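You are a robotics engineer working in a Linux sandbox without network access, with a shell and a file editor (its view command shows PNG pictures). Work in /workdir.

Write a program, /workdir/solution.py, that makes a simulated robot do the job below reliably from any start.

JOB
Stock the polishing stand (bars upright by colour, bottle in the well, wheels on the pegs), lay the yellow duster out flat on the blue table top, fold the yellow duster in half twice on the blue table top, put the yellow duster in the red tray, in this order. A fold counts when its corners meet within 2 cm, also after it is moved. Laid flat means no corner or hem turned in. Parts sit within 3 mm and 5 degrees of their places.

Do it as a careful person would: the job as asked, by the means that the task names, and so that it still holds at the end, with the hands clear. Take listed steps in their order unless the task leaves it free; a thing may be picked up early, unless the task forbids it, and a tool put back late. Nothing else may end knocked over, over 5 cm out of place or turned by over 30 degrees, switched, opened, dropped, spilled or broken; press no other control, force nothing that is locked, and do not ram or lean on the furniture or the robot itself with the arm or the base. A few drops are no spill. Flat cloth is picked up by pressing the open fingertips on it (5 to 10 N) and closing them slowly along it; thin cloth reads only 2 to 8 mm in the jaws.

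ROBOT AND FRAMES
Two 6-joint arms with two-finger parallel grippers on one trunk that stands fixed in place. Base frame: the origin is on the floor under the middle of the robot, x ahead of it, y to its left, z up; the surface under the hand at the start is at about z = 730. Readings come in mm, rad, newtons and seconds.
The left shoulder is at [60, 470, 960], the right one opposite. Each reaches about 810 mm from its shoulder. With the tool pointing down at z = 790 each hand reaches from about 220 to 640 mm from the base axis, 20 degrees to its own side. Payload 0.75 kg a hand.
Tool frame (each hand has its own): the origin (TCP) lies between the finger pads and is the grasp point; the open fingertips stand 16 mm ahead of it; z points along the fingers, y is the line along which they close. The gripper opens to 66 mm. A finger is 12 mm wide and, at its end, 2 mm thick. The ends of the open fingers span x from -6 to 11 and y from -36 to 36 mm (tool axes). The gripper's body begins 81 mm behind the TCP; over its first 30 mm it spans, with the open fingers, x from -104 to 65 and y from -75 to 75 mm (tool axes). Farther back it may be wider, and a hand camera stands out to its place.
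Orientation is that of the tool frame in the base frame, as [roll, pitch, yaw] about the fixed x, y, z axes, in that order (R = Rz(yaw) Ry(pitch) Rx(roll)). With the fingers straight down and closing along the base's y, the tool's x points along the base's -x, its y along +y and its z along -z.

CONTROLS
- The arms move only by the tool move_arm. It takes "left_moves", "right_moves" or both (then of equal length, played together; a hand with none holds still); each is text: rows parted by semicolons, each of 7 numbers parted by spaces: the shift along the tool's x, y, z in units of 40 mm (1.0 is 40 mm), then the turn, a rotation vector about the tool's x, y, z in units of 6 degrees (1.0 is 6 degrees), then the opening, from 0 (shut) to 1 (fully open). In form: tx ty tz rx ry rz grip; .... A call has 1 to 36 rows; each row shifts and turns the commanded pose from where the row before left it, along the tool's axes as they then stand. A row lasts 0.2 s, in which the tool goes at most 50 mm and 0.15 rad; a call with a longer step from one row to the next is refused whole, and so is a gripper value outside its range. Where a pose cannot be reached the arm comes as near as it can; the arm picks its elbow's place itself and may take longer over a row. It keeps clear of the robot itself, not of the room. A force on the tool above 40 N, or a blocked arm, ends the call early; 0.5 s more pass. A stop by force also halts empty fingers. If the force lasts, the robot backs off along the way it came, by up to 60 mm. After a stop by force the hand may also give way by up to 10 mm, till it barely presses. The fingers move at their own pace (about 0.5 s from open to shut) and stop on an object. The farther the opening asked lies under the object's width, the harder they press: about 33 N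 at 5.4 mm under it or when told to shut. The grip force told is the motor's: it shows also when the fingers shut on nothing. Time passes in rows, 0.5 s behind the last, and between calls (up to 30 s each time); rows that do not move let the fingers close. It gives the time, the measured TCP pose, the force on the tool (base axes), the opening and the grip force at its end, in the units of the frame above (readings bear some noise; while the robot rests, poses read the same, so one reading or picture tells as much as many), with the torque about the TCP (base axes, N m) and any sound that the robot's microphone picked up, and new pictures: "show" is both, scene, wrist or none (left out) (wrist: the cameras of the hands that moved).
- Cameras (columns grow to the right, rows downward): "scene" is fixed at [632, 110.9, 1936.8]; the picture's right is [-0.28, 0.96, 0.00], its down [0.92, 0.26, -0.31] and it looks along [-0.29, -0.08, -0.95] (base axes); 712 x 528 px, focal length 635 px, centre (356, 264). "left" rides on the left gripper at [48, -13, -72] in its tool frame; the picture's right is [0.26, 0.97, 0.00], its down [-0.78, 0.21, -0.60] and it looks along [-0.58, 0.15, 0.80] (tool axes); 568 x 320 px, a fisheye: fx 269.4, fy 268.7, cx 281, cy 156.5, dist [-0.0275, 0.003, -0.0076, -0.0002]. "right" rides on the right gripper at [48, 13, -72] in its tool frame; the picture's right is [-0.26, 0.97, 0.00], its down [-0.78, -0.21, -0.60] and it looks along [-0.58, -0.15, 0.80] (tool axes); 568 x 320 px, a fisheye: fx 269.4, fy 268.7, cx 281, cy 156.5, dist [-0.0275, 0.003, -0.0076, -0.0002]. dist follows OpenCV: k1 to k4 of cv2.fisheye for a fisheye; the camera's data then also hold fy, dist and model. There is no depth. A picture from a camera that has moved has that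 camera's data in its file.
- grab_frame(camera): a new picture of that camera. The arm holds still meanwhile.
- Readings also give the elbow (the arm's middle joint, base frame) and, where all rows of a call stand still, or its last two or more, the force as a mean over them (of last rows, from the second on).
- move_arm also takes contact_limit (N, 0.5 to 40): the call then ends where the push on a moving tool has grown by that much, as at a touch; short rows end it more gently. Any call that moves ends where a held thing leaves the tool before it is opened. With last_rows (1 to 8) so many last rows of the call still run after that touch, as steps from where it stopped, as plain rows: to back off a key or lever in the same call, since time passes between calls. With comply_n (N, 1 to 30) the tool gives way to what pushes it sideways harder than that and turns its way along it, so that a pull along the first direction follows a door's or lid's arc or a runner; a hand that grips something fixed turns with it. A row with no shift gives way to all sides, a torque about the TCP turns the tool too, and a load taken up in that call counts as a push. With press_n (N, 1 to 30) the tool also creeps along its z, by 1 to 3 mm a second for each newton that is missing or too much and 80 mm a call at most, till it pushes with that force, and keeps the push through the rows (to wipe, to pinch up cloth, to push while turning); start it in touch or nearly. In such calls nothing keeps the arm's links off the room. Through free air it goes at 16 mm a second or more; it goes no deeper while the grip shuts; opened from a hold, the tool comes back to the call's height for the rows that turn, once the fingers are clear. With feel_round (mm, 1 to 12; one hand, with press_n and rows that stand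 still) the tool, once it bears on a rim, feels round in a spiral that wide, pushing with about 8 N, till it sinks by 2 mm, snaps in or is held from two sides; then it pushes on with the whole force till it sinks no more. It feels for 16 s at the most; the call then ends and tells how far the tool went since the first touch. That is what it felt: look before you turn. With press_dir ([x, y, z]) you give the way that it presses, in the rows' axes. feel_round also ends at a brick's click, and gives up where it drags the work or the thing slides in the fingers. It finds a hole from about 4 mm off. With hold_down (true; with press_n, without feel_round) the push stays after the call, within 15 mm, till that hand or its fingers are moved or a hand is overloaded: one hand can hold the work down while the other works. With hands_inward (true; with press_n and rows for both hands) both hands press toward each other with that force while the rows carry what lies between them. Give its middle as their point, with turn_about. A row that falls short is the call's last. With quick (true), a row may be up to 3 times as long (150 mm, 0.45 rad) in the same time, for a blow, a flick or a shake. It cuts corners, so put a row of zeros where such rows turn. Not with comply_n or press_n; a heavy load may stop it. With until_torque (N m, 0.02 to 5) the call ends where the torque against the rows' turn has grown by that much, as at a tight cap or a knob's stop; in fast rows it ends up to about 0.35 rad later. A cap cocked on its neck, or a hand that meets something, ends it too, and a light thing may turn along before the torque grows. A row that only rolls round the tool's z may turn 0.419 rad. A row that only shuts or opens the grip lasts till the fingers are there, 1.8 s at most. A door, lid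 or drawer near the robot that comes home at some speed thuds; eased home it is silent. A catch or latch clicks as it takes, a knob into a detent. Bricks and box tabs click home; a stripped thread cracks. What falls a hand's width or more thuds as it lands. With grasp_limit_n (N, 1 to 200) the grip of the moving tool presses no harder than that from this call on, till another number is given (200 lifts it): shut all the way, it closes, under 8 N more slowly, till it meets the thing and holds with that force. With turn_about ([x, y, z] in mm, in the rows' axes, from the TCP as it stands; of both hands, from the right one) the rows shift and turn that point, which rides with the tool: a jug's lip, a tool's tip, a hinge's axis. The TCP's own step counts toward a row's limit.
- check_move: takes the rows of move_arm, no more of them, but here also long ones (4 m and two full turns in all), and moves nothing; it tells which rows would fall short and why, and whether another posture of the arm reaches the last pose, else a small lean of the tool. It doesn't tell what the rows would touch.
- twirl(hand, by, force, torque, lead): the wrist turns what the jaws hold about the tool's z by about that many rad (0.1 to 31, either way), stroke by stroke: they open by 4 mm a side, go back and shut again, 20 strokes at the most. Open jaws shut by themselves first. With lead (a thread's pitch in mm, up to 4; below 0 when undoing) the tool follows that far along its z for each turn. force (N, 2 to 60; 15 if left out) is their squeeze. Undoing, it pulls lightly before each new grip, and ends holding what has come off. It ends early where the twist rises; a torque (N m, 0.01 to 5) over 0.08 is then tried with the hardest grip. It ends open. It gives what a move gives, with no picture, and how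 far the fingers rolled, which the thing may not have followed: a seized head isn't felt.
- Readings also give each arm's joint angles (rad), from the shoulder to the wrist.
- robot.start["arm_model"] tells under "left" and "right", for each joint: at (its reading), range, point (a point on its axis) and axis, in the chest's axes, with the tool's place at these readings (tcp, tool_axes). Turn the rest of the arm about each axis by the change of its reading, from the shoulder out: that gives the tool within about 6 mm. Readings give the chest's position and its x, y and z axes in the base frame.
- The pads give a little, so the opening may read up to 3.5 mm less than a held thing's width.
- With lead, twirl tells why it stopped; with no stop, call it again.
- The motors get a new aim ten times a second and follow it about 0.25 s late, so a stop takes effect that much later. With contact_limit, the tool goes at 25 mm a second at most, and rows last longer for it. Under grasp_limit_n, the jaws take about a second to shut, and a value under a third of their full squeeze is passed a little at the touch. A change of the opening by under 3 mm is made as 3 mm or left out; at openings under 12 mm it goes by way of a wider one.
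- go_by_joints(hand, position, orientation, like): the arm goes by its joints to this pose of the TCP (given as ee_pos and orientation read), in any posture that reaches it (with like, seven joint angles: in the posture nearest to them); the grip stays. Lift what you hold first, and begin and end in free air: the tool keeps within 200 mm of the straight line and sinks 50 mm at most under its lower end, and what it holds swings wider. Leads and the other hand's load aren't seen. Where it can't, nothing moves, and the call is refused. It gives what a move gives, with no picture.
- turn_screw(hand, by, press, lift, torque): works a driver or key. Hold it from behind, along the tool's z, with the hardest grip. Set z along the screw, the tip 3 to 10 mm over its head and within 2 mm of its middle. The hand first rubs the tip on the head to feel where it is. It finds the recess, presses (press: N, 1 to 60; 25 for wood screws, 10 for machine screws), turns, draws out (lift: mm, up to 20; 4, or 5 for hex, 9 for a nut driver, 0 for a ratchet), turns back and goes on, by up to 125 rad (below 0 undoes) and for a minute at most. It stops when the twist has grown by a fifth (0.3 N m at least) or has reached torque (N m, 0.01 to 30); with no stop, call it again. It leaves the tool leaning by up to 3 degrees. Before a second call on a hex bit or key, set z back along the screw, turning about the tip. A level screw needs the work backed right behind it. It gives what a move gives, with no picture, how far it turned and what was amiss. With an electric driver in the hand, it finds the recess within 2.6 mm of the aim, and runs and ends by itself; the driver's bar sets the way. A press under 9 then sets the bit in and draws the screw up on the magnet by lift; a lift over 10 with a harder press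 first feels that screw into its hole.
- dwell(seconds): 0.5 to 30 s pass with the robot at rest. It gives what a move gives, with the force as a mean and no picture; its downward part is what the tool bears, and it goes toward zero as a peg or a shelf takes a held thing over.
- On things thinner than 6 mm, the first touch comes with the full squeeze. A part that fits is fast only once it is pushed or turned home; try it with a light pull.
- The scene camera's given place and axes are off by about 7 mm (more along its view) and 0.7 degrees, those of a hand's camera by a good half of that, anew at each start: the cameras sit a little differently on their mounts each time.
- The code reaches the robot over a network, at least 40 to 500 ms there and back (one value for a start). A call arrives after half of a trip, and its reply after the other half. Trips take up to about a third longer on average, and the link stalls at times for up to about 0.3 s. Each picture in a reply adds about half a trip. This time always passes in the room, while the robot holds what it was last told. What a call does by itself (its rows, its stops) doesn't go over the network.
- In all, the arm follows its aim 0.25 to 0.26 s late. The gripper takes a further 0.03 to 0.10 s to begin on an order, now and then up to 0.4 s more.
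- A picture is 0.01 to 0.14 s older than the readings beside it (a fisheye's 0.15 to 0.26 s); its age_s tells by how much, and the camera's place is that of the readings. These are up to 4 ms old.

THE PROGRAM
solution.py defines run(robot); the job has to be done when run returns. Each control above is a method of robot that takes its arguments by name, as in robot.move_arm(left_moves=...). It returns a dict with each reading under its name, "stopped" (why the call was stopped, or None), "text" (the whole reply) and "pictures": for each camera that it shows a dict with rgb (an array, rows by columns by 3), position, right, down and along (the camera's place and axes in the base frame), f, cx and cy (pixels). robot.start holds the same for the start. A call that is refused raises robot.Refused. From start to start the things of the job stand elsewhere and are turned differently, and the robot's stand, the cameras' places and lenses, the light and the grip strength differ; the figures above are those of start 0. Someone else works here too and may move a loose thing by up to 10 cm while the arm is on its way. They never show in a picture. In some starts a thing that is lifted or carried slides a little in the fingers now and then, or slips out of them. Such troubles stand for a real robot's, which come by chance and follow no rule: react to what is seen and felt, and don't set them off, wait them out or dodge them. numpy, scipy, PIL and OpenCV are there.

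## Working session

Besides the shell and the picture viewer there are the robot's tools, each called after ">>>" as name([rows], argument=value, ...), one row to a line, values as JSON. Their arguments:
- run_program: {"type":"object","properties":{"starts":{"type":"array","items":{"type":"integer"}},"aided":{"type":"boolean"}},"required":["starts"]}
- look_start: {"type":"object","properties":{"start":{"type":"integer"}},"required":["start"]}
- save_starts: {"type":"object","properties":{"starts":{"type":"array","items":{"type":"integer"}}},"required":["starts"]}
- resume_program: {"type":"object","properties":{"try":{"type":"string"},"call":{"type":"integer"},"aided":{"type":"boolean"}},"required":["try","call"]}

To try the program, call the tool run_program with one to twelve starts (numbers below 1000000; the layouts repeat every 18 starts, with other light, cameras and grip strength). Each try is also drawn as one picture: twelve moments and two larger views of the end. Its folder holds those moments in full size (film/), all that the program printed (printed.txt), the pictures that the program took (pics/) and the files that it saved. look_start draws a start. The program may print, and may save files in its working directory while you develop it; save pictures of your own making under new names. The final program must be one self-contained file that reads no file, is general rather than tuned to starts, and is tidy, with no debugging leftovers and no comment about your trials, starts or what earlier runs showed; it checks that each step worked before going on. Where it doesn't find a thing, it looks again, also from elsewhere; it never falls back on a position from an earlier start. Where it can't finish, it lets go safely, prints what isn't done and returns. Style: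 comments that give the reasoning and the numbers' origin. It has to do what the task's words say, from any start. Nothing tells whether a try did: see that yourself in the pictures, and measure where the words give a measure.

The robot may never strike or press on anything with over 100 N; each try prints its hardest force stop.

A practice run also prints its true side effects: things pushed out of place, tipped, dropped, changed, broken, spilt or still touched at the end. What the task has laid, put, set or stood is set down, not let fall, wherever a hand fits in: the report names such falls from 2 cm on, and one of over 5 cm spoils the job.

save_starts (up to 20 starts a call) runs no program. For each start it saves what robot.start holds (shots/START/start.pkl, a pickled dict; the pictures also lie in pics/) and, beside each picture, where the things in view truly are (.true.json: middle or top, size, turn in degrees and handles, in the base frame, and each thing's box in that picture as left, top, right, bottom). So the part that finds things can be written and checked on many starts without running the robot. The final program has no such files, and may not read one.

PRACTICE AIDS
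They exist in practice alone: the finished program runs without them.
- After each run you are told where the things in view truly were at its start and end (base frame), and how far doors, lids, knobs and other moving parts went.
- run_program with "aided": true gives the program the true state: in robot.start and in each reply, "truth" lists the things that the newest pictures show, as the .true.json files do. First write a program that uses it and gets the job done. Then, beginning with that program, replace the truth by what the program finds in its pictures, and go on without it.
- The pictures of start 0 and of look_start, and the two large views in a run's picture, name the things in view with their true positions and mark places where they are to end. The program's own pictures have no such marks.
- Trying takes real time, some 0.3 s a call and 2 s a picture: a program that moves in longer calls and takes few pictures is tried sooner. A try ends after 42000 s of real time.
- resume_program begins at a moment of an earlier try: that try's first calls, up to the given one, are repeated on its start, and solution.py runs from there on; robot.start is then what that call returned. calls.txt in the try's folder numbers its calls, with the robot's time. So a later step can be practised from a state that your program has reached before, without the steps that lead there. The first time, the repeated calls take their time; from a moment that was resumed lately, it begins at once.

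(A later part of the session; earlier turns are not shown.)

```bash
cd /workdir && python3 - <<'E'
import re
p='src/55_cloth.py'; s=open(p).read()
s=s.replace('''    def flat(self, blunt):
        return (self.area > 0.96 * SIDE ** 2 and np.abs(sides_of(self.rectangle()) - SIDE).max() < 14
                and self.shortfalls().max() < blunt)
''','''    def flat(self, blunt):
        return (self.area > 0.96 * SIDE ** 2 and np.abs(sides_of(self.rectangle()) - SIDE).max() < 14
                and sides_of(self.quad()).min() > SIDE - 24 and self.shortfalls().max() < blunt)

    def slack_corners(self):
        """The ends of the diagonals that ripples have shortened. The corners' roundness takes 8 mm of a taut one."""
        ends = np.array([self.nearest(corner) for corner in self.quad()])
        return ends[norm(ends - np.roll(ends, 2, 0)) < SIDE * 2 ** 0.5 - 13]
''')
open(p,'w').write(s)
p='src/70_duster.py'; s=open(p).read()
s=s.replace('''    def put_down(self, arm):''','''    def stretch(self, cloth):
        """Draw out the ripples that would make a fold run askew: press near each slack corner and pull outward."""
        for corner in cloth.slack_corners():
            out = unit(corner - cloth.middle)
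            options = [(*option, arm) for arm in self.arms
                       for option in self.pinch_options(arm, corner - 24 * out, out, range(-90, 90, 30), 0)]
            if options:
                _, end, arm = min(options, key=lambda option: option[0])
                self.park(self.other(arm))
                self.touch(arm, end.moved(np.r_[-18 * out, 0]), 0, 3)
                self.play({arm: [arm.pose.moved(arm.slack + np.r_[step * out, 0]) for step in (4, 9, 14, 18)]}, pressing=True)
                self.go(arm, arm.pose.raised(30), speed=6)      # slowly, since the soft arm springs back as it lifts
                self.let_go(arm)

    def put_down(self, arm):''')
s=s.replace('''                if cloth.flat(BLUNT + 4 * done.endswith("I")):
                    note("FLAT")
                    return cloth
                letter, move = self.next_move(cloth, done)
''','''                flat = cloth.flat(BLUNT + 4 * done.endswith(("I", "S")))
                if flat and (done.endswith("S") or not len(cloth.slack_corners())):
                    note("FLAT")
                    return cloth
                letter, move = ("S", lambda: self.stretch(cloth)) if flat else self.next_move(cloth, done)
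''')
s=s.replace("Forward, Over, Iron, Rotate, and ! where one failed.","Forward, Over, Iron, Rotate, Stretch, and ! where one failed.")
open(p,'w').write(s)
p='src/80_fold.py'; s=open(p).read()
s=s.replace("OVERHANG = 24.0 ","OVERHANG = 22.0 ")
s=s.replace('''        centre, width = cloth.chord((left + right) / 2, across, 24)
''','''        # The near half comes to lie underneath, where the fold's bend takes 7 mm more of it.
        centre, width = cloth.chord((left + right) / 2 + 3.5 * ahead, across, 24)
''')
s=s.replace('''cloth_in(cloth.view, TRAY_RIM + 4).edge(on_rim, ahead, 8) - K["side"] * ahead''','''cloth_in(cloth.view, TRAY_RIM + 2).edge(on_rim - 14 * left, ahead, 8) + 14 * left - K["side"] * ahead''')
s=s.replace("over=-2,","over=3,")
s=s.replace('''        self.go(arm, gaping(shut, GAPE), speed=6)
''','''        if K["spy"]: wpeek(self, "before")  # dbg
        self.go(arm, gaping(shut, GAPE), speed=6)
        if K["spy"]: wpeek(self, "under")  # dbg
''')
s=s.replace('''        note("held", arm.width)
''','''        if K["spy"]: wpeek(self, "held")  # dbg
''')
s=s.replace('''        self.bear({arm: gliding(arm, stations, 14)})
        self.let_go(arm)
''','''        self.bear({arm: gliding(arm, stations[:2], 14)})  # dbg
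        if K["spy"]: wpeek(self, "lifted"); stations = stations[2:]  # dbg
        self.bear({arm: gliding(arm, stations, 14)})
        if K["spy"]: wpeek(self, "laid")  # dbg
        self.let_go(arm)
''')
s=s.replace('''        if K["spy"]: peek(self, "hung")  # dbg
''','').replace('''        if K["spy"]: peek(self, "down")  # dbg
''','')
open(p,'w').write(s)
E
cat >> dev/folds.py <<'E'
def layers(w):
    """the corners of layers 2-4 less that of layer 1"""
    t = true(w, 'yellow duster')
    if not t or not hasattr(w, 'order'): return ''
    c = np.array(t[0]['own_corners'])[w.order]
    return ' '.join(','.join('%d' % round(x) for x in d) for d in c[1:] - c[0]) + ' top %d' % (t[0]['top_z'] - 730)
def wpeek(w, tag):
    n = w.look(w.left).number; a = w.left
    note('W', tag, n, 'jaws %.1f' % a.width, 'low %.1f' % (a.pose(PINCH + [(0, a.width / 2, 0), (0, -a.width / 2, 0)])[:, 2].min() - 730), layers(w))
_f1 = Folder.fold_first
def _ordered(w, cloth):
    t = true(w, 'yellow duster')
    if t:
        m, a, _ = cloth.frame(); loc = (np.array(t[0]['own_corners'])[:, :2] - m) @ np.array([a, left_of(a)]).T
        w.order = [np.argmax(loc @ s) for s in ((-1, -1), (1, -1), (1, 1), (-1, 1))]
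    _f1(w, cloth)
Folder.fold_first = _ordered
def finish(w):
    for k in range(4):
        c = w.duster(14); m, ahead, size = c.frame(); left = left_of(ahead)
        if size.max() > 180: return
        spot, way, lead = [(m + (size[1] / 2 - 16) * left, -left, 20), (m + (size[1] / 2 - 14) * left + 48 * ahead, -left, 18),
                           (m + 40 * ahead, unit(0.35 * ahead - left), 0), (m, unit(-ahead - left), 0)][k]
        w.unroll(spot, way, lead, TRAY_FLOOR + 4 * LAYER); w.release(); report(w, 'finish%d' % k, w.duster(14))
E
sed -i "s/    note('=', tag, \*words); checkpoint(w)/    note('=', tag, *words); note('LAYERS', tag, layers(w)); checkpoint(w)/" dev/debug.py
cat > dev/main_g.py <<'E'
import resource
PEEK = False
LIMIT = 25 * 60
_next = Spreader.next_move
def _limited(self, cloth, done):
    if time.time() - _STATE['w0'] > LIMIT: raise Failed('time')
    return _next(self, cloth, done)
Spreader.next_move = _limited
K['spy'] = True
def run(robot):
    path = resumed(robot)
    w = restore(Folder, robot, path) if path else Folder(Spy(robot))
    try:
        if not path:
            w.calibrate(); w.find_tray(w.look()); note('STOCKED', see_to_stand(w)); checkpoint(w)
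        while not w.fold_and_stow(w.spread()):
            c = w.duster()
            if c.frame()[2].max() < 180:
                if not w.in_tray(c): w.into_tray(c); rel(w, 'into_tray')
                break
        finish(w)
        note('STAND', see_to_stand(w), 'RSS', resource.getrusage(0).ru_maxrss // 1024)
    except Exception:
        note(traceback.format_exc())
E
./b.sh main_g; grep -n "TRAY_" src/*.py | head -3; cat dev/t95.py | cut -c1-250
```

```text
src/40_parts.py:12:TRAY_HALF, TRAY_RIM, TRAY_FLOOR = 105.0, 25.0, 4.0
src/40_parts.py:13:TRAY = box_points(-TRAY_HALF, TRAY_HALF, -TRAY_HALF, TRAY_HALF, 0, TRAY_RIM)
src/45_room.py:52:        columns += [(self.tray * Pose(R=rot_z(k * np.pi / 2)) * Pose((TRAY_HALF - 3, 0, 0)), (3, TRAY_HALF), 0, TRAY_RIM)
from dry import *
lib.peek=lambda *a:None
for T in ((493,230),(493,80),(442,30),(442,130),(393,30),(393,80)):
    print('T',T); d=np.array([T[0]-493,T[1]-230,0.])
    def world():
        w=restore('/workdir/runs/162_start89/ck360.pkl'); w.given['table']=w.given['table']+d; w.given['stand']=w.given['stand']+d; w.tray=w.tray.moved(d)
        for p in w.seated: p.__init__(p.colour,p.pose.moved(d))
        def send(rows,o):
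            for a in rows: a.width=a.opening=2.5
        w.send=send; play=w.play; w.worst=[]
        def p2(paths,openings=None,**o):
            cols=w.obstacles()
            for a,path in paths.items():
                ws=np.resize(np.atleast_1d((openings or {}).get(a,a.opening)),len(path))
                w.worst.append('%s%d/%.2f'%(a.name[0],min(cols.clearance(p(hand_points(x))) for p,x in zip(path,ws)),min(a.room(p) for p in path)))
            return play(paths,openings,**o)
        w.play=p2
        return w
    def view(n,s,h):
        v=load('/workdir/runs/162_start89/v%d.pkl'%n); v.pose=v.pose.moved(s); return cloth_in(v,h)
    w=world(); b0=restore('/workdir/runs/162_start89/ck360.pkl').bed
    w.fold_first(view(360,np.r_[w.bed-b0,0],2)); print('  F1',' '.join(w.worst))
    s=np.array([max(317,T[0]-143)-350,d[1],0])
    w=world(); w.fold_second(view(380,s,5)); print('  F2',' '.join(w.worst))
    w=world(); w.into_tray(view(397,s,7.5)); print('  TR',' '.join(w.worst))
```

```bash
cd /workdir/dev && cat > t101.py <<'E'
from dry import *
import dry
dry.VERB=True
def W(d,n):
    w=restore('/workdir/runs/%s/ck%d.pkl'%(d,n)); v=load('/workdir/runs/%s/v%d.pkl'%(d,n)); w.duster=lambda h=2: cloth_in(v,h); return w
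for d,n in (('163_start120',284),('163_start110',392),('163_start109',395)):
    w=W(d,n); print(d,w.duster().slack_corners()); w.stretch(w.duster())
report=lambda *a:None
src=open('folds.py').read(); exec(src[src.index('def finish'):])
for d,n in (('163_start116',372),('163_start120',475),('163_start108',317)):
    w=W(d,n); print(d); finish(w)
E
python3 t101.py 2>&1 | cut -c1-170
```

```text
163_start120 [[ 266.6 -103.8]
 [ 561.   140.3]]
   pressed right [298.6 -76.5 730. ] [-0.  0.  0.] [-0.8  0.9 -0.6] heading 40.45 lean 12.00
   pressed left [528.3 114.  730. ] [ 0. -0. -0.] [-2.9 -3.7 -3. ] heading -171.19 lean 24.00
163_start110 [[277.7 269.4]
 [276.1 -10.6]
 [551.2 -15.8]
 [556.6 272. ]]
   pressed left [307.3 239.6 730. ] [-0.  0.  0.] [-1.5 -1.5 -0.3] heading -45.18 lean 6.00
   pressed right [306.7  18.1 730. ] [ 0. -0. -0.] [-3.8  3.7 -2.6] heading 43.12 lean 6.00
   pressed left [522.7  15.1 730. ] [0. 0. 0.] [-1.5 -1.5 -0.3] heading -47.27 lean 30.00
   pressed left [528.1 241.2 730. ] [-0.  0.  0.] [-1.5 -1.5 -0.3] heading -132.71 lean 6.00
163_start109 [[ 272.7  173.7]
 [ 533.  -114.6]]
   pressed left [303.2 144.8 730. ] [ 0.  0. -0.] [-0.7 -0.7  0.5] heading -43.42 lean 6.00
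   AIM left [ 4.9 14.7 -1.5]
   pressed right [507.5 -81.3 730. ] [ 0.  0. -0.] [-3.4  2.8 -2.1] heading -22.50 lean 6.00
163_start116
   unroll left [440.5 547.8   9. ] [ -0.8 -33.    1.2]
   unroll left [488.5 548.7   9. ] [ -0.8 -33.    1.2]
   unroll left [479.1 484.1   9. ] [ 10.2 -31.4   1.2]
   unroll left [439.1 485.    9. ] [-23.8 -22.8   1.2]
163_start120
   unroll left [334.7 393.5   9. ] [  0.1 -33.    1.2]
   unroll left [382.7 395.7   9. ] [  0.1 -33.    1.2]
   unroll left [374.9 334.3   9. ] [ 11.  -31.1   1.2]
   unroll left [334.9 334.1   9. ] [-23.2 -23.4   1.2]
163_start108
   unroll left [446.6 439.2   9. ] [ -0.4 -33.    1.2]
   AIM left [  3.2  -7.8 -12.7]
   unroll left [494.6 440.6   9. ] [ -0.4 -33.    1.2]
   unroll left [485.9 380.4   9. ] [ 10.5 -31.3   1.2]
   unroll left [445.9 380.9   9. ] [-23.6 -23.    1.2]
```

>>> run_program(starts=[126,127,128,129,132,133,134,135,137,138,140,142], aided=true)

```text
start 126: the program ran to its end; ended at 783 s after 328 calls; force stops 0; side effects: none; picture: runs/164_start126/film.png
truly, at the start (base frame, mm): compound bar middle [380.0, -221.0, 766.0], turned -118.0 degrees; compound bar middle [386.0, -277.0, 766.0], turned 44.0 degrees; compound bar middle [316.0, 28.0, 766.0], turned 109.0 degrees; felt wheel middle [332.0, -69.0, 739.0], turned 58.0 degrees; felt wheel middle [305.0, -216.0, 739.0], turned 76.0 degrees; felt wheel middle [303.0, -331.0, 739.0], turned 110.0 degrees; polish bottle middle [433.0, -381.0, 770.0], turned -48.0 degrees; yellow duster middle [505.0, 97.0, 750.0], its own corners [[527.0, 59.0, 731.0], [508.0, -37.0, 733.0], [458.0, 104.0, 799.0], [561.0, 197.0, 731.0]], 30% lying open; blue table top top [493.0, 80.0, 730.0], turned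 90.0 degrees; red tray top [450.0, 375.0, 734.0], turned 90.0 degrees; red tray middle [450.0, 375.0, 742.0], turned -90.0 degrees
truly, at the end (base frame, mm): compound bar middle [562.0, -142.0, 774.0], turned -91.0 degrees; compound bar middle [562.0, -202.0, 774.0], turned 89.0 degrees; compound bar middle [562.0, -262.0, 774.0], turned 88.0 degrees; felt wheel middle [499.0, -230.0, 747.0], turned 24.0 degrees; felt wheel middle [500.0, -314.0, 747.0], turned 38.0 degrees; felt wheel middle [500.0, -146.0, 747.0], turned 93.0 degrees; polish bottle middle [560.0, -329.0, 778.0], turned -21.0 degrees; yellow duster middle [449.0, 276.0, 743.0], its own corners [[497.0, 228.0, 741.0], [501.0, 230.0, 740.0], [498.0, 231.0, 737.0], [490.0, 227.0, 744.0]], 21% lying open; blue table top top [493.0, 80.0, 730.0], turned 90.0 degrees; red tray top [454.0, 330.0, 734.0], turned 87.0 degrees; brown spares box left lid wing middle [332.0, -685.0, 731.0], turned to 0.0 degrees (shut 90.0, open 0.0); white tray middle [192.0, 682.0, 740.0], turned 0.0 degrees; brown spares box lid middle [428.0, -688.0, 731.0], turned to 0.0 degrees (shut 90.0, open 0.0); brown spares box lid flap middle [428.0, -587.0, 731.0], turned to 0.0 degrees (shut 90.0, open 0.0); brown spares box left back ear middle [322.0, -795.0, 731.0], turned to 0.0 degrees (shut 90.0, open 0.0); brown spares box back wall middle [428.0, -795.0, 731.0], turned to -0.0 degrees (shut 90.0, open 0.0)
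truly, parts that move: brown spares box left lid wing turns from 90 (shut) to 0 (open) degrees: 0 at the start, 0 to 0 on the way, 0 at the end; brown spares box lid flap turns from 90 (shut) to 0 (open) degrees: 0 at the start, 0 to 0 on the way, 0 at the end; brown spares box lid turns from 90 (shut) to 0 (open) degrees: 0 at the start, 0 to 0 on the way, 0 at the end; brown spares box left back ear turns from 90 (shut) to 0 (open) degrees: 0 at the start, 0 to 0 on the way, 0 at the end; brown spares box back wall turns from 90 (shut) to 0 (open) degrees: -0 at the start, -0 to -0 on the way, -0 at the end; brown spares box right lid wing turns from 90 (shut) to 0 (open) degrees: 0 at the start, 0 to 0 on the way, 0 at the end

start 127: the program ran to its end; ended at 792 s after 342 calls; force stops 0; side effects: none; picture: runs/164_start127/film.png
truly, at the start (base frame, mm): compound bar middle [346.0, -251.0, 766.0], turned -25.0 degrees; compound bar middle [393.0, -380.0, 766.0], turned -12.0 degrees; compound bar middle [450.0, -95.0, 766.0], turned 85.0 degrees; felt wheel middle [331.0, -138.0, 739.0], turned 109.0 degrees; felt wheel middle [269.0, -234.0, 739.0], turned -90.0 degrees; felt wheel middle [272.0, -318.0, 739.0], turned 6.0 degrees; polish bottle middle [459.0, -450.0, 770.0], turned 62.0 degrees; yellow duster middle [494.0, 43.0, 746.0], its own corners [[521.0, 17.0, 731.0], [486.0, -81.0, 769.0], [434.0, 42.0, 763.0], [547.0, 149.0, 731.0]], 29% lying open; blue table top top [442.0, 30.0, 730.0], turned 90.0 degrees; red tray top [400.0, 325.0, 734.0], turned 90.0 degrees; red tray middle [400.0, 325.0, 742.0], turned -90.0 degrees
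truly, at the end (base frame, mm): compound bar middle [513.0, -192.0, 774.0], turned -90.0 degrees; compound bar middle [513.0, -251.0, 774.0], turned -90.0 degrees; compound bar middle [512.0, -312.0, 774.0], turned 91.0 degrees; felt wheel middle [450.0, -280.0, 747.0], turned 72.0 degrees; felt wheel middle [450.0, -196.0, 747.0], turned -81.0 degrees; felt wheel middle [450.0, -364.0, 747.0], turned 1.0 degrees; polish bottle middle [511.0, -380.0, 778.0], turned 98.0 degrees; yellow duster middle [373.0, 22.0, 734.0], its own corners [[360.0, 160.0, 737.0], [346.0, -113.0, 753.0], [272.0, -119.0, 731.0], [309.0, 147.0, 748.0]], 58% lying open; blue table top top [442.0, 30.0, 730.0], turned 90.0 degrees; red tray top [400.0, 325.0, 734.0], turned 90.0 degrees; brown spares box left lid wing middle [282.0, -735.0, 731.0], turned to 0.0 degrees (shut 90.0, open 0.0); brown spares box lid flap middle [378.0, -637.0, 731.0], turned to 0.0 degrees (shut 90.0, open 0.0); white tray middle [142.0, 632.0, 740.0], turned 0.0 degrees; brown spares box lid middle [378.0, -738.0, 731.0], turned to 0.0 degrees (shut 90.0, open 0.0); clothes brush middle [152.0, 820.0, 778.0], turned 14.0 degrees; brown spares box left back ear middle [272.0, -845.0, 731.0], turned to 0.0 degrees (shut 90.0, open 0.0)
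truly, parts that move: brown spares box left lid wing turns from 90 (shut) to 0 (open) degrees: 0 at the start, 0 to 0 on the way, 0 at the end; brown spares box lid flap turns from 90 (shut) to 0 (open) degrees: 0 at the start, 0 to 0 on the way, 0 at the end; brown spares box lid turns from 90 (shut) to 0 (open) degrees: 0 at the start, 0 to 0 on the way, 0 at the end; brown spares box left back ear turns from 90 (shut) to 0 (open) degrees: 0 at the start, 0 to 0 on the way, 0 at the end; brown spares box right lid wing turns from 90 (shut) to 0 (open) degrees: 0 at the start, 0 to 0 on the way, 0 at the end; brown spares box back wall turns from 90 (shut) to 0 (open) degrees: -0 at the start, -0 to -0 on the way, -0 at the end

start 128: the program ran to its end; ended at 900 s after 404 calls; force stops 2, the hardest at 80 N; side effects: none; picture: runs/164_start128/film.png
truly, at the start (base frame, mm): compound bar middle [365.0, -97.0, 766.0], turned -58.0 degrees; compound bar middle [350.0, -277.0, 766.0], turned -146.0 degrees; compound bar middle [358.0, 100.0, 766.0], turned -93.0 degrees; felt wheel middle [356.0, 12.0, 739.0], turned 157.0 degrees; felt wheel middle [262.0, -129.0, 739.0], turned -120.0 degrees; felt wheel middle [262.0, -317.0, 739.0], turned -33.0 degrees; polish bottle middle [356.0, -344.0, 770.0], turned -60.0 degrees; yellow duster middle [482.0, 165.0, 745.0], its own corners [[507.0, 137.0, 731.0], [480.0, 28.0, 754.0], [412.0, 162.0, 759.0], [507.0, 285.0, 731.0]], 32% lying open; blue table top top [442.0, 130.0, 730.0], turned 90.0 degrees; red tray top [400.0, 425.0, 734.0], turned 90.0 degrees; red tray middle [400.0, 425.0, 742.0], turned -90.0 degrees
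truly, at the end (base frame, mm): compound bar middle [513.0, -92.0, 774.0], turned -90.0 degrees; compound bar middle [513.0, -152.0, 774.0], turned -90.0 degrees; compound bar middle [513.0, -212.0, 774.0], turned -90.0 degrees; felt wheel middle [450.0, -180.0, 747.0], turned 117.0 degrees; felt wheel middle [450.0, -95.0, 747.0], turned 23.0 degrees; felt wheel middle [451.0, -264.0, 747.0], turned -55.0 degrees; polish bottle middle [511.0, -280.0, 778.0], turned -23.0 degrees; yellow duster middle [421.0, 436.0, 739.0], its own corners [[482.0, 351.0, 744.0], [473.0, 361.0, 743.0], [473.0, 363.0, 735.0], [477.0, 360.0, 737.0]], 26% lying open; blue table top top [442.0, 130.0, 730.0], turned 90.0 degrees; red tray top [400.0, 425.0, 734.0], turned 90.0 degrees; brown spares box left lid wing middle [282.0, -635.0, 731.0], turned to 0.0 degrees (shut 90.0, open 0.0); brown spares box lid middle [378.0, -638.0, 731.0], turned to 0.0 degrees (shut 90.0, open 0.0); brown spares box left back ear middle [272.0, -745.0, 731.0], turned to 0.0 degrees (shut 90.0, open 0.0); brown spares box lid flap middle [378.0, -536.0, 731.0], turned to 0.0 degrees (shut 90.0, open 0.0); brown spares box back wall middle [378.0, -745.0, 731.0], turned to -0.0 degrees (shut 90.0, open 0.0); white tray middle [142.0, 732.0, 740.0], turned 0.0 degrees
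truly, parts that move: brown spares box left lid wing turns from 90 (shut) to 0 (open) degrees: 0 at the start, 0 to 0 on the way, 0 at the end; brown spares box lid turns from 90 (shut) to 0 (open) degrees: 0 at the start, 0 to 0 on the way, 0 at the end; brown spares box left back ear turns from 90 (shut) to 0 (open) degrees: 0 at the start, 0 to 0 on the way, 0 at the end; brown spares box lid flap turns from 90 (shut) to 0 (open) degrees: 0 at the start, 0 to 0 on the way, 0 at the end; brown spares box back wall turns from 90 (shut) to 0 (open) degrees: -0 at the start, -0 to -0 on the way, -0 at the end; brown spares box right lid wing turns from 90 (shut) to 0 (open) degrees: 0 at the start, 0 to 0 on the way, 0 at the end; brown spares box right back ear turns from 90 (shut) to 0 (open) degrees: 0 at the start, 0 to 0 on the way, 0 at the end; brown spares box left side turns from 90 (shut) to 0 (open) degrees: 0 at the start, 0 to 0 on the way, 0 at the end

start 129: the program ran to its end; ended at 887 s after 418 calls; force stops 0; side effects: none; picture: runs/164_start129/film.png
truly, at the start (base frame, mm): compound bar middle [408.0, 40.0, 766.0], turned 84.0 degrees; compound bar middle [397.0, -142.0, 766.0], turned -137.0 degrees; compound bar middle [400.0, 148.0, 766.0], turned -72.0 degrees; felt wheel middle [334.0, 76.0, 739.0], turned -101.0 degrees; felt wheel middle [392.0, -36.0, 739.0], turned 82.0 degrees; felt wheel middle [315.0, -138.0, 739.0], turned 66.0 degrees; polish bottle middle [335.0, -211.0, 770.0], turned -4.0 degrees; yellow duster middle [527.0, 267.0, 745.0], its own corners [[549.0, 228.0, 731.0], [515.0, 124.0, 733.0], [478.0, 260.0, 764.0], [602.0, 371.0, 731.0]], 30% lying open; blue table top top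 [493.0, 230.0, 730.0], turned 90.0 degrees; red tray top [450.0, 525.0, 734.0], turned 90.0 degrees; red tray middle [450.0, 525.0, 742.0], turned -90.0 degrees
truly, at the end (base frame, mm): 
truly, parts that move: brown spares box left back ear turns from 90 (shut) to 0 (open) degrees: 0 at the start, 0 to 0 on the way, 0 at the end; brown spares box left lid wing turns from 90 (shut) to 0 (open) degrees: 0 at the start, 0 to 0 on the way, 0 at the end; brown spares box left side turns from 90 (shut) to 0 (open) degrees: 0 at the start, 0 to 0 on the way, 0 at the end; brown spares box back wall turns from 90 (shut) to 0 (open) degrees: -0 at the start, -0 to -0 on the way, -0 at the end; brown spares box lid turns from 90 (shut) to 0 (open) degrees: 0 at the start, 0 to 0 on the way, 0 at the end; brown spares box lid flap turns from 90 (shut) to 0 (open) degrees: 0 at the start, 0 to 0 on the way, 0 at the end; brown spares box right lid wing turns from 90 (shut) to 0 (open) degrees: 0 at the start, 0 to 0 on the way, 0 at the end; brown spares box right back ear turns from 90 (shut) to 0 (open) degrees: 0 at the start, 0 to 0 on the way, 0 at the end

start 132: the program ran to its end; ended at 708 s after 341 calls; force stops 0; side effects: duster is still touched; picture: runs/164_start132/film.png
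truly, at the start (base frame, mm): compound bar middle [270.0, -117.0, 766.0], turned 112.0 degrees; compound bar middle [383.0, -218.0, 766.0], turned -3.0 degrees; compound bar middle [321.0, 54.0, 766.0], turned -34.0 degrees; felt wheel middle [253.0, 27.0, 739.0], turned -88.0 degrees; felt wheel middle [256.0, -198.0, 739.0], turned 69.0 degrees; felt wheel middle [274.0, -278.0, 739.0], turned 18.0 degrees; polish bottle middle [344.0, -303.0, 770.0], turned 123.0 degrees; yellow duster middle [466.0, 169.0, 747.0], its own corners [[489.0, 139.0, 731.0], [419.0, 60.0, 762.0], [417.0, 203.0, 785.0], [535.0, 276.0, 731.0]], 24% lying open; blue table top top [442.0, 130.0, 730.0], turned 90.0 degrees; red tray top [400.0, 425.0, 734.0], turned 90.0 degrees; red tray middle [400.0, 425.0, 742.0], turned -90.0 degrees
truly, at the end (base frame, mm): compound bar middle [513.0, -91.0, 774.0], turned 89.0 degrees; compound bar middle [512.0, -152.0, 774.0], turned 90.0 degrees; compound bar middle [512.0, -212.0, 774.0], turned 89.0 degrees; felt wheel middle [450.0, -96.0, 747.0], turned 128.0 degrees; felt wheel middle [451.0, -180.0, 747.0], turned 54.0 degrees; felt wheel middle [450.0, -264.0, 747.0], turned 29.0 degrees; polish bottle middle [511.0, -279.0, 778.0], turned 137.0 degrees; yellow duster middle [371.0, 98.0, 734.0], its own corners [[433.0, 20.0, 737.0], [430.0, 29.0, 737.0], [437.0, 23.0, 731.0], [437.0, 21.0, 734.0]], 26% lying open; blue table top top [442.0, 130.0, 730.0], turned 90.0 degrees; brown spares box left lid wing middle [282.0, -635.0, 731.0], turned to 0.0 degrees (shut 90.0, open 0.0); red tray middle [400.0, 425.0, 742.0], turned -90.0 degrees; brown spares box left back ear middle [272.0, -745.0, 731.0], turned to 0.0 degrees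 (shut 90.0, open 0.0); brown spares box lid middle [378.0, -638.0, 731.0], turned to 0.0 degrees (shut 90.0, open 0.0); brown spares box back wall middle [378.0, -745.0, 731.0], turned to -0.0 degrees (shut 90.0, open 0.0); brown spares box lid flap middle [378.0, -536.0, 731.0], turned to 0.0 degrees (shut 90.0, open 0.0); brown spares box right lid wing middle [475.0, -635.0, 731.0], turned to 0.0 degrees (shut 90.0, open 0.0)
truly, parts that move: brown spares box left lid wing turns from 90 (shut) to 0 (open) degrees: 0 at the start, 0 to 0 on the way, 0 at the end; brown spares box lid turns from 90 (shut) to 0 (open) degrees: 0 at the start, 0 to 0 on the way, 0 at the end; brown spares box left back ear turns from 90 (shut) to 0 (open) degrees: 0 at the start, 0 to 0 on the way, 0 at the end; brown spares box lid flap turns from 90 (shut) to 0 (open) degrees: 0 at the start, 0 to 0 on the way, 0 at the end; brown spares box back wall turns from 90 (shut) to 0 (open) degrees: -0 at the start, -0 to -0 on the way, -0 at the end; brown spares box right lid wing turns from 90 (shut) to 0 (open) degrees: 0 at the start, 0 to 0 on the way, 0 at the end; brown spares box left side turns from 90 (shut) to 0 (open) degrees: 0 at the start, 0 to 0 on the way, 0 at the end

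start 133: the program ran to its end; ended at 709 s after 330 calls; force stops 0; side effects: none; picture: runs/164_start133/film.png
truly, at the start (base frame, mm): compound bar middle [200.0, -67.0, 766.0], turned -53.0 degrees; compound bar middle [324.0, -287.0, 766.0], turned -116.0 degrees; compound bar middle [327.0, -80.0, 766.0], turned -99.0 degrees; felt wheel middle [246.0, 30.0, 739.0], turned -53.0 degrees; felt wheel middle [318.0, -196.0, 739.0], turned 88.0 degrees; felt wheel middle [236.0, -333.0, 739.0], turned 119.0 degrees; polish bottle middle [335.0, -372.0, 770.0], turned 44.0 degrees; yellow duster middle [428.0, 96.0, 746.0], its own corners [[445.0, 62.0, 731.0], [417.0, -46.0, 733.0], [407.0, 166.0, 766.0], [493.0, 189.0, 731.0]], 31% lying open; blue table top top [393.0, 80.0, 730.0], turned 90.0 degrees; red tray top [350.0, 375.0, 734.0], turned 90.0 degrees; brown spares box lid flap middle [328.0, -587.0, 731.0], turned to 0.0 degrees (shut 90.0, open 0.0); brown spares box right lid wing middle [424.0, -685.0, 731.0], turned to 0.0 degrees (shut 90.0, open 0.0); brown spares box lid middle [328.0, -688.0, 731.0], turned to 0.0 degrees (shut 90.0, open 0.0); red tray middle [350.0, 375.0, 742.0], turned -90.0 degrees; brown spares box left lid wing middle [232.0, -685.0, 731.0], turned to 0.0 degrees (shut 90.0, open 0.0); brown spares box right back ear middle [434.0, -795.0, 731.0], turned to 0.0 degrees (shut 90.0, open 0.0)
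truly, at the end (base frame, mm): compound bar middle [463.0, -141.0, 774.0], turned -90.0 degrees; compound bar middle [462.0, -202.0, 774.0], turned -89.0 degrees; compound bar middle [462.0, -263.0, 774.0], turned -90.0 degrees; felt wheel middle [400.0, -146.0, 747.0], turned -46.0 degrees; felt wheel middle [401.0, -230.0, 747.0], turned 49.0 degrees; felt wheel middle [400.0, -314.0, 747.0], turned -101.0 degrees; polish bottle middle [460.0, -329.0, 778.0], turned 67.0 degrees; yellow duster middle [381.0, 64.0, 737.0], its own corners [[303.0, -65.0, 740.0], [514.0, -41.0, 745.0], [477.0, 231.0, 731.0], [305.0, 122.0, 740.0]], 72% lying open; blue table top top [393.0, 80.0, 730.0], turned 90.0 degrees; red tray top [343.0, 383.0, 734.0], turned 91.0 degrees; brown spares box left lid wing middle [232.0, -685.0, 731.0], turned to 0.0 degrees (shut 90.0, open 0.0); brown spares box lid flap middle [328.0, -587.0, 731.0], turned to 0.0 degrees (shut 90.0, open 0.0); brown spares box lid middle [328.0, -688.0, 731.0], turned to 0.0 degrees (shut 90.0, open 0.0); brown spares box right lid wing middle [424.0, -685.0, 731.0], turned to 0.0 degrees (shut 90.0, open 0.0); brown spares box back wall middle [328.0, -795.0, 731.0], turned to -0.0 degrees (shut 90.0, open 0.0); brown spares box left back ear middle [222.0, -795.0, 731.0], turned to 0.0 degrees (shut 90.0, open 0.0)
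truly, parts that move: brown spares box lid flap turns from 90 (shut) to 0 (open) degrees: 0 at the start, 0 to 0 on the way, 0 at the end; brown spares box right lid wing turns from 90 (shut) to 0 (open) degrees: 0 at the start, 0 to 0 on the way, 0 at the end; brown spares box lid turns from 90 (shut) to 0 (open) degrees: 0 at the start, 0 to 0 on the way, 0 at the end; brown spares box left lid wing turns from 90 (shut) to 0 (open) degrees: 0 at the start, 0 to 0 on the way, 0 at the end; brown spares box right back ear turns from 90 (shut) to 0 (open) degrees: 0 at the start, 0 to 0 on the way, 0 at the end; brown spares box left back ear turns from 90 (shut) to 0 (open) degrees: 0 at the start, 0 to 0 on the way, 0 at the end; brown spares box back wall turns from 90 (shut) to 0 (open) degrees: -0 at the start, -0 to -0 on the way, -0 at the end

start 134: the program ran to its end; ended at 754 s after 378 calls; force stops 0; side effects: none; picture: runs/164_start134/film.png
truly, at the start (base frame, mm): compound bar middle [299.0, -40.0, 766.0], turned -81.0 degrees; compound bar middle [442.0, -165.0, 766.0], turned 36.0 degrees; compound bar middle [427.0, -28.0, 766.0], turned -56.0 degrees; felt wheel middle [317.0, 35.0, 739.0], turned 20.0 degrees; felt wheel middle [316.0, -105.0, 739.0], turned 102.0 degrees; felt wheel middle [308.0, -230.0, 739.0], turned 75.0 degrees; polish bottle middle [445.0, -232.0, 770.0], turned 38.0 degrees; yellow duster middle [460.0, 188.0, 746.0], its own corners [[466.0, 164.0, 731.0], [401.0, 97.0, 770.0], [427.0, 218.0, 760.0], [536.0, 281.0, 731.0]], 31% lying open; blue table top top [493.0, 180.0, 730.0], turned 90.0 degrees; red tray top [450.0, 475.0, 734.0], turned 90.0 degrees; red tray middle [450.0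, 475.0, 742.0], turned -90.0 degrees
truly, at the end (base frame, mm): compound bar middle [562.0, -42.0, 774.0], turned 89.0 degrees; compound bar middle [562.0, -102.0, 774.0], turned -91.0 degrees; compound bar middle [562.0, -162.0, 774.0], turned -90.0 degrees; felt wheel middle [501.0, -130.0, 747.0], turned -25.0 degrees; felt wheel middle [501.0, -214.0, 747.0], turned 56.0 degrees; felt wheel middle [500.0, -45.0, 747.0], turned 43.0 degrees; polish bottle middle [561.0, -230.0, 778.0], turned 17.0 degrees; yellow duster middle [461.0, 449.0, 738.0], its own corners [[521.0, 379.0, 735.0], [518.0, 387.0, 740.0], [534.0, 374.0, 738.0], [526.0, 374.0, 736.0]], 26% lying open; blue table top top [493.0, 180.0, 730.0], turned 90.0 degrees; red tray top [454.0, 476.0, 734.0], turned 89.0 degrees; brown spares box left back ear middle [322.0, -695.0, 731.0], turned to 0.0 degrees (shut 90.0, open 0.0); brown spares box left lid wing middle [332.0, -585.0, 731.0], turned to 0.0 degrees (shut 90.0, open 0.0); brown spares box lid middle [428.0, -588.0, 731.0], turned to 0.0 degrees (shut 90.0, open 0.0); brown spares box back wall middle [428.0, -695.0, 731.0], turned to -0.0 degrees (shut 90.0, open 0.0); white tray middle [192.0, 782.0, 740.0], turned 0.0 degrees; brown spares box left side middle [321.0, -807.0, 731.0], turned to 0.0 degrees (shut 90.0, open 0.0)
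truly, parts that move: brown spares box left back ear turns from 90 (shut) to 0 (open) degrees: 0 at the start, 0 to 0 on the way, 0 at the end; brown spares box left lid wing turns from 90 (shut) to 0 (open) degrees: 0 at the start, 0 to 0 on the way, 0 at the end; brown spares box lid turns from 90 (shut) to 0 (open) degrees: 0 at the start, 0 to 0 on the way, 0 at the end; brown spares box back wall turns from 90 (shut) to 0 (open) degrees: -0 at the start, -0 to -0 on the way, -0 at the end; brown spares box left side turns from 90 (shut) to 0 (open) degrees: 0 at the start, 0 to 0 on the way, 0 at the end; brown spares box lid flap turns from 90 (shut) to 0 (open) degrees: 0 at the start, 0 to 0 on the way, 0 at the end; brown spares box right lid wing turns from 90 (shut) to 0 (open) degrees: 0 at the start, 0 to 0 on the way, 0 at the end

start 135: the program ran to its end; ended at 790 s after 289 calls; force stops 0; side effects: none; picture: runs/164_start135/film.png
truly, at the start (base frame, mm): compound bar middle [372.0, -272.0, 766.0], turned 15.0 degrees; compound bar middle [363.0, -360.0, 766.0], turned -35.0 degrees; compound bar middle [322.0, -59.0, 766.0], turned -48.0 degrees; felt wheel middle [277.0, -144.0, 739.0], turned 109.0 degrees; felt wheel middle [259.0, -286.0, 739.0], turned 177.0 degrees; felt wheel middle [280.0, -378.0, 739.0], turned -36.0 degrees; polish bottle middle [404.0, -430.0, 770.0], turned -168.0 degrees; yellow duster middle [470.0, 35.0, 748.0], its own corners [[487.0, 1.0, 731.0], [444.0, -106.0, 731.0], [395.0, 50.0, 757.0], [547.0, 127.0, 731.0]], 32% lying open; blue table top top [442.0, 30.0, 730.0], turned 90.0 degrees; red tray top [400.0, 325.0, 734.0], turned 90.0 degrees; red tray middle [400.0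, 325.0, 742.0], turned -90.0 degrees
truly, at the end (base frame, mm): compound bar middle [513.0, -192.0, 774.0], turned 90.0 degrees; compound bar middle [512.0, -252.0, 774.0], turned 91.0 degrees; compound bar middle [512.0, -311.0, 774.0], turned -91.0 degrees; felt wheel middle [450.0, -364.0, 747.0], turned -92.0 degrees; felt wheel middle [450.0, -196.0, 747.0], turned 157.0 degrees; felt wheel middle [450.0, -280.0, 747.0], turned -34.0 degrees; polish bottle middle [511.0, -380.0, 778.0], turned -112.0 degrees; yellow duster middle [412.0, 18.0, 732.0], its own corners [[563.0, 163.0, 731.0], [549.0, -134.0, 737.0], [261.0, -116.0, 737.0], [279.0, 162.0, 732.0]], 98% lying open; blue table top top [442.0, 30.0, 730.0], turned 90.0 degrees; red tray top [400.0, 325.0, 734.0], turned 90.0 degrees; brown spares box left lid wing middle [282.0, -735.0, 731.0], turned to 0.0 degrees (shut 90.0, open 0.0); brown spares box lid flap middle [378.0, -637.0, 731.0], turned to 0.0 degrees (shut 90.0, open 0.0); white tray middle [142.0, 632.0, 740.0], turned 0.0 degrees; brown spares box lid middle [378.0, -738.0, 731.0], turned to 0.0 degrees (shut 90.0, open 0.0); clothes brush middle [152.0, 820.0, 778.0], turned 14.0 degrees; brown spares box left back ear middle [272.0, -845.0, 731.0], turned to 0.0 degrees (shut 90.0, open 0.0)
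truly, parts that move: brown spares box left lid wing turns from 90 (shut) to 0 (open) degrees: 0 at the start, 0 to 0 on the way, 0 at the end; brown spares box lid flap turns from 90 (shut) to 0 (open) degrees: 0 at the start, 0 to 0 on the way, 0 at the end; brown spares box lid turns from 90 (shut) to 0 (open) degrees: 0 at the start, 0 to 0 on the way, 0 at the end; brown spares box left back ear turns from 90 (shut) to 0 (open) degrees: 0 at the start, 0 to 0 on the way, 0 at the end; brown spares box right lid wing turns from 90 (shut) to 0 (open) degrees: 0 at the start, 0 to 0 on the way, 0 at the end; brown spares box back wall turns from 90 (shut) to 0 (open) degrees: -0 at the start, -0 to -0 on the way, -0 at the end

start 137: the program ran to its end; ended at 763 s after 338 calls; force stops 0; side effects: none; picture: runs/164_start137/film.png
truly, at the start (base frame, mm): compound bar middle [374.0, -143.0, 766.0], turned 156.0 degrees; compound bar middle [361.0, -228.0, 766.0], turned 18.0 degrees; compound bar middle [430.0, 13.0, 766.0], turned -6.0 degrees; felt wheel middle [282.0, 23.0, 739.0], turned -19.0 degrees; felt wheel middle [260.0, -155.0, 739.0], turned -120.0 degrees; felt wheel middle [264.0, -259.0, 739.0], turned 150.0 degrees; polish bottle middle [434.0, -336.0, 770.0], turned -125.0 degrees; yellow duster middle [459.0, 154.0, 748.0], its own corners [[475.0, 131.0, 731.0], [453.0, 34.0, 754.0], [429.0, 177.0, 804.0], [534.0, 258.0, 731.0]], 31% lying open; blue table top top [442.0, 130.0, 730.0], turned 90.0 degrees; red tray top [400.0, 425.0, 734.0], turned 90.0 degrees; red tray middle [400.0, 425.0, 742.0], turned -90.0 degrees
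truly, at the end (base frame, mm): compound bar middle [512.0, -93.0, 774.0], turned 91.0 degrees; compound bar middle [512.0, -153.0, 774.0], turned 90.0 degrees; compound bar middle [513.0, -212.0, 774.0], turned 90.0 degrees; felt wheel middle [450.0, -96.0, 747.0], turned -77.0 degrees; felt wheel middle [450.0, -264.0, 747.0], turned -146.0 degrees; felt wheel middle [450.0, -180.0, 747.0], turned 164.0 degrees; polish bottle middle [511.0, -279.0, 778.0], turned -99.0 degrees; yellow duster middle [359.0, 194.0, 737.0], its own corners [[413.0, 41.0, 731.0], [425.0, 52.0, 731.0], [436.0, 330.0, 765.0], [432.0, 323.0, 758.0]], 49% lying open; blue table top top [442.0, 130.0, 730.0], turned 90.0 degrees; red tray top [400.0, 425.0, 734.0], turned 90.0 degrees; brown spares box left lid wing middle [282.0, -635.0, 731.0], turned to 0.0 degrees (shut 90.0, open 0.0); brown spares box lid middle [378.0, -638.0, 731.0], turned to 0.0 degrees (shut 90.0, open 0.0); brown spares box left back ear middle [272.0, -745.0, 731.0], turned to 0.0 degrees (shut 90.0, open 0.0); white tray middle [142.0, 732.0, 740.0], turned 0.0 degrees; brown spares box lid flap middle [378.0, -537.0, 731.0], turned to 0.0 degrees (shut 90.0, open 0.0); brown spares box back wall middle [378.0, -745.0, 731.0], turned to -0.0 degrees (shut 90.0, open 0.0)
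truly, parts that move: brown spares box left lid wing turns from 90 (shut) to 0 (open) degrees: 0 at the start, 0 to 0 on the way, 0 at the end; brown spares box left back ear turns from 90 (shut) to 0 (open) degrees: 0 at the start, 0 to 0 on the way, 0 at the end; brown spares box lid turns from 90 (shut) to 0 (open) degrees: 0 at the start, 0 to 0 on the way, 0 at the end; brown spares box back wall turns from 90 (shut) to 0 (open) degrees: -0 at the start, -0 to -0 on the way, -0 at the end; brown spares box lid flap turns from 90 (shut) to 0 (open) degrees: 0 at the start, 0 to 0 on the way, 0 at the end; brown spares box right lid wing turns from 90 (shut) to 0 (open) degrees: 0 at the start, 0 to 0 on the way, 0 at the end; brown spares box left side turns from 90 (shut) to 0 (open) degrees: 0 at the start, 0 to 0 on the way, 0 at the end; brown spares box right back ear turns from 90 (shut) to 0 (open) degrees: 0 at the start, 0 to 0 on the way, 0 at the end

start 138: the program ran to its end; ended at 866 s after 384 calls; force stops 1, the hardest at 151 N; side effects: duster is still touched; picture: runs/164_start138/film.png
truly, at the start (base frame, mm): compound bar middle [317.0, -146.0, 766.0], turned -97.0 degrees; compound bar middle [318.0, -277.0, 766.0], turned -119.0 degrees; compound bar middle [337.0, -81.0, 766.0], turned 106.0 degrees; felt wheel middle [254.0, -140.0, 739.0], turned -4.0 degrees; felt wheel middle [236.0, -265.0, 739.0], turned 100.0 degrees; felt wheel middle [296.0, -342.0, 739.0], turned 86.0 degrees; polish bottle middle [274.0, -411.0, 770.0], turned 124.0 degrees; yellow duster middle [437.0, 42.0, 744.0], its own corners [[463.0, 10.0, 731.0], [443.0, -96.0, 733.0], [366.0, 31.0, 746.0], [494.0, 162.0,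 731.0]], 28% lying open; blue table top top [392.0, 30.0, 730.0], turned 90.0 degrees; red tray top [350.0, 325.0, 734.0], turned 90.0 degrees; red tray middle [350.0, 325.0, 742.0], turned -90.0 degrees
truly, at the end (base frame, mm): compound bar middle [463.0, -192.0, 774.0], turned -90.0 degrees; compound bar middle [463.0, -253.0, 774.0], turned -90.0 degrees; compound bar middle [462.0, -311.0, 774.0], turned 90.0 degrees; felt wheel middle [400.0, -364.0, 747.0], turned 120.0 degrees; felt wheel middle [400.0, -196.0, 747.0], turned -107.0 degrees; felt wheel middle [400.0, -279.0, 747.0], turned 75.0 degrees; polish bottle middle [461.0, -380.0, 778.0], turned 153.0 degrees; yellow duster middle [266.0, 634.0, 820.0], its own corners [[333.0, 560.0, 733.0], [266.0, 688.0, 854.0], [343.0, 720.0, 819.0], [283.0, 566.0, 732.0]], 21% lying open; blue table top top [392.0, 30.0, 730.0], turned 90.0 degrees; red tray top [339.0, 333.0, 734.0], turned 89.0 degrees; brown spares box lid flap middle [328.0, -636.0, 731.0], turned to 0.0 degrees (shut 90.0, open 0.0); brown spares box left lid wing middle [232.0, -735.0, 731.0], turned to 0.0 degrees (shut 90.0, open 0.0); brown spares box lid middle [328.0, -738.0, 731.0], turned to 0.0 degrees (shut 90.0, open 0.0); brown spares box right lid wing middle [425.0, -735.0, 731.0], turned to 0.0 degrees (shut 90.0, open 0.0); white tray middle [92.0, 632.0, 740.0], turned 0.0 degrees; brown spares box back wall middle [328.0, -845.0, 731.0], turned to -0.0 degrees (shut 90.0, open 0.0)
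truly, parts that move: brown spares box lid flap turns from 90 (shut) to 0 (open) degrees: 0 at the start, 0 to 0 on the way, 0 at the end; brown spares box left lid wing turns from 90 (shut) to 0 (open) degrees: 0 at the start, 0 to 0 on the way, 0 at the end; brown spares box lid turns from 90 (shut) to 0 (open) degrees: 0 at the start, 0 to 0 on the way, 0 at the end; brown spares box right lid wing turns from 90 (shut) to 0 (open) degrees: 0 at the start, 0 to 0 on the way, 0 at the end; brown spares box back wall turns from 90 (shut) to 0 (open) degrees: -0 at the start, -0 to -0 on the way, -0 at the end; brown spares box right back ear turns from 90 (shut) to 0 (open) degrees: 0 at the start, 0 to 0 on the way, 0 at the end; brown spares box left back ear turns from 90 (shut) to 0 (open) degrees: 0 at the start, 0 to 0 on the way, 0 at the end

start 140: the program ran to its end; ended at 675 s after 317 calls; force stops 0; side effects: none; picture: runs/164_start140/film.png
truly, at the start (base frame, mm): compound bar middle [445.0, 32.0, 766.0], turned 137.0 degrees; compound bar middle [444.0, -128.0, 766.0], turned -6.0 degrees; compound bar middle [417.0, -54.0, 766.0], turned -107.0 degrees; felt wheel middle [330.0, 157.0, 739.0], turned -156.0 degrees; felt wheel middle [351.0, -107.0, 739.0], turned -137.0 degrees; felt wheel middle [327.0, -242.0, 739.0], turned 165.0 degrees; polish bottle middle [398.0, -195.0, 770.0], turned 3.0 degrees; yellow duster middle [512.0, 187.0, 750.0], its own corners [[528.0, 154.0, 734.0], [502.0, 55.0, 733.0], [471.0, 214.0, 771.0], [568.0, 287.0, 731.0]], 30% lying open; blue table top top [493.0, 180.0, 730.0], turned 90.0 degrees; red tray top [450.0, 475.0, 734.0], turned 90.0 degrees; red tray middle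 [450.0, 475.0, 742.0], turned -90.0 degrees
truly, at the end (base frame, mm): compound bar middle [562.0, -41.0, 774.0], turned 91.0 degrees; compound bar middle [562.0, -101.0, 774.0], turned 90.0 degrees; compound bar middle [562.0, -162.0, 774.0], turned -89.0 degrees; felt wheel middle [500.0, -130.0, 747.0], turned 149.0 degrees; felt wheel middle [500.0, -215.0, 747.0], turned -167.0 degrees; felt wheel middle [500.0, -45.0, 747.0], turned 138.0 degrees; polish bottle middle [560.0, -230.0, 778.0], turned -1.0 degrees; yellow duster middle [462.0, 162.0, 736.0], its own corners [[605.0, 313.0, 740.0], [410.0, 155.0, 756.0], [285.0, 72.0, 733.0], [481.0, 118.0, 733.0]], 44% lying open; blue table top top [493.0, 180.0, 730.0], turned 90.0 degrees; red tray top [450.0, 475.0, 734.0], turned 90.0 degrees; brown spares box left back ear middle [322.0, -695.0, 731.0], turned to 0.0 degrees (shut 90.0, open 0.0); brown spares box left lid wing middle [332.0, -585.0, 731.0], turned to 0.0 degrees (shut 90.0, open 0.0); brown spares box lid middle [428.0, -588.0, 731.0], turned to 0.0 degrees (shut 90.0, open 0.0); brown spares box back wall middle [428.0, -695.0, 731.0], turned to -0.0 degrees (shut 90.0, open 0.0); white tray middle [192.0, 782.0, 740.0], turned 0.0 degrees; brown spares box left side middle [321.0, -807.0, 731.0], turned to 0.0 degrees (shut 90.0, open 0.0)
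truly, parts that move: brown spares box left back ear turns from 90 (shut) to 0 (open) degrees: 0 at the start, 0 to 0 on the way, 0 at the end; brown spares box left lid wing turns from 90 (shut) to 0 (open) degrees: 0 at the start, 0 to 0 on the way, 0 at the end; brown spares box lid turns from 90 (shut) to 0 (open) degrees: 0 at the start, 0 to 0 on the way, 0 at the end; brown spares box back wall turns from 90 (shut) to 0 (open) degrees: -0 at the start, -0 to -0 on the way, -0 at the end; brown spares box left side turns from 90 (shut) to 0 (open) degrees: 0 at the start, 0 to 0 on the way, 0 at the end; brown spares box lid flap turns from 90 (shut) to 0 (open) degrees: 0 at the start, 0 to 0 on the way, 0 at the end; brown spares box right lid wing turns from 90 (shut) to 0 (open) degrees: 0 at the start, 0 to 0 on the way, 0 at the end; brown spares box right back ear turns from 90 (shut) to 0 (open) degrees: 0 at the start, 0 to 0 on the way, 0 at the end

start 142: the program ran to its end; ended at 769 s after 289 calls; force stops 0; side effects: none; picture: runs/164_start142/film.png
truly, at the start (base frame, mm): compound bar middle [360.0, -129.0, 766.0], turned 3.0 degrees; compound bar middle [372.0, -204.0, 766.0], turned -154.0 degrees; compound bar middle [310.0, -19.0, 766.0], turned -135.0 degrees; felt wheel middle [278.0, -126.0, 739.0], turned 48.0 degrees; felt wheel middle [266.0, -218.0, 739.0], turned 81.0 degrees; felt wheel middle [254.0, -313.0, 739.0], turned 100.0 degrees; polish bottle middle [352.0, -348.0, 770.0], turned 39.0 degrees; yellow duster middle [416.0, 105.0, 744.0], its own corners [[435.0, 77.0, 731.0], [417.0, -27.0, 731.0], [353.0, 119.0, 752.0], [447.0, 214.0, 732.0]], 32% lying open; blue table top top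 [442.0, 80.0, 730.0], turned 90.0 degrees; red tray top [400.0, 375.0, 734.0], turned 90.0 degrees; red tray middle [400.0, 375.0, 742.0], turned -90.0 degrees
truly, at the end (base frame, mm): compound bar middle [512.0, -143.0, 774.0], turned -91.0 degrees; compound bar middle [512.0, -203.0, 774.0], turned -90.0 degrees; compound bar middle [512.0, -263.0, 774.0], turned -90.0 degrees; felt wheel middle [450.0, -314.0, 747.0], turned -29.0 degrees; felt wheel middle [449.0, -230.0, 747.0], turned 94.0 degrees; felt wheel middle [450.0, -146.0, 747.0], turned 81.0 degrees; polish bottle middle [511.0, -330.0, 778.0], turned 72.0 degrees; yellow duster middle [396.0, 70.0, 732.0], its own corners [[268.0, -78.0, 737.0], [274.0, 208.0, 744.0], [459.0, 218.0, 738.0], [465.0, -75.0, 744.0]], 73% lying open; blue table top top [442.0, 80.0, 730.0], turned 90.0 degrees; red tray top [400.0, 375.0, 734.0], turned 90.0 degrees; brown spares box left lid wing middle [282.0, -685.0, 731.0], turned to 0.0 degrees (shut 90.0, open 0.0); brown spares box lid flap middle [378.0, -587.0, 731.0], turned to 0.0 degrees (shut 90.0, open 0.0); brown spares box lid middle [378.0, -688.0, 731.0], turned to 0.0 degrees (shut 90.0, open 0.0); white tray middle [142.0, 682.0, 740.0], turned 0.0 degrees; brown spares box left back ear middle [272.0, -795.0, 731.0], turned to 0.0 degrees (shut 90.0, open 0.0); brown spares box back wall middle [378.0, -795.0, 731.0], turned to -0.0 degrees (shut 90.0, open 0.0)
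truly, parts that move: brown spares box left lid wing turns from 90 (shut) to 0 (open) degrees: 0 at the start, 0 to 0 on the way, 0 at the end; brown spares box lid turns from 90 (shut) to 0 (open) degrees: 0 at the start, 0 to 0 on the way, 0 at the end; brown spares box lid flap turns from 90 (shut) to 0 (open) degrees: 0 at the start, 0 to 0 on the way, 0 at the end; brown spares box left back ear turns from 90 (shut) to 0 (open) degrees: 0 at the start, 0 to 0 on the way, 0 at the end; brown spares box back wall turns from 90 (shut) to 0 (open) degrees: -0 at the start, -0 to -0 on the way, -0 at the end; brown spares box right lid wing turns from 90 (shut) to 0 (open) degrees: 0 at the start, 0 to 0 on the way, 0 at the end; brown spares box right back ear turns from 90 (shut) to 0 (open) degrees: 0 at the start, 0 to 0 on the way, 0 at the end
```

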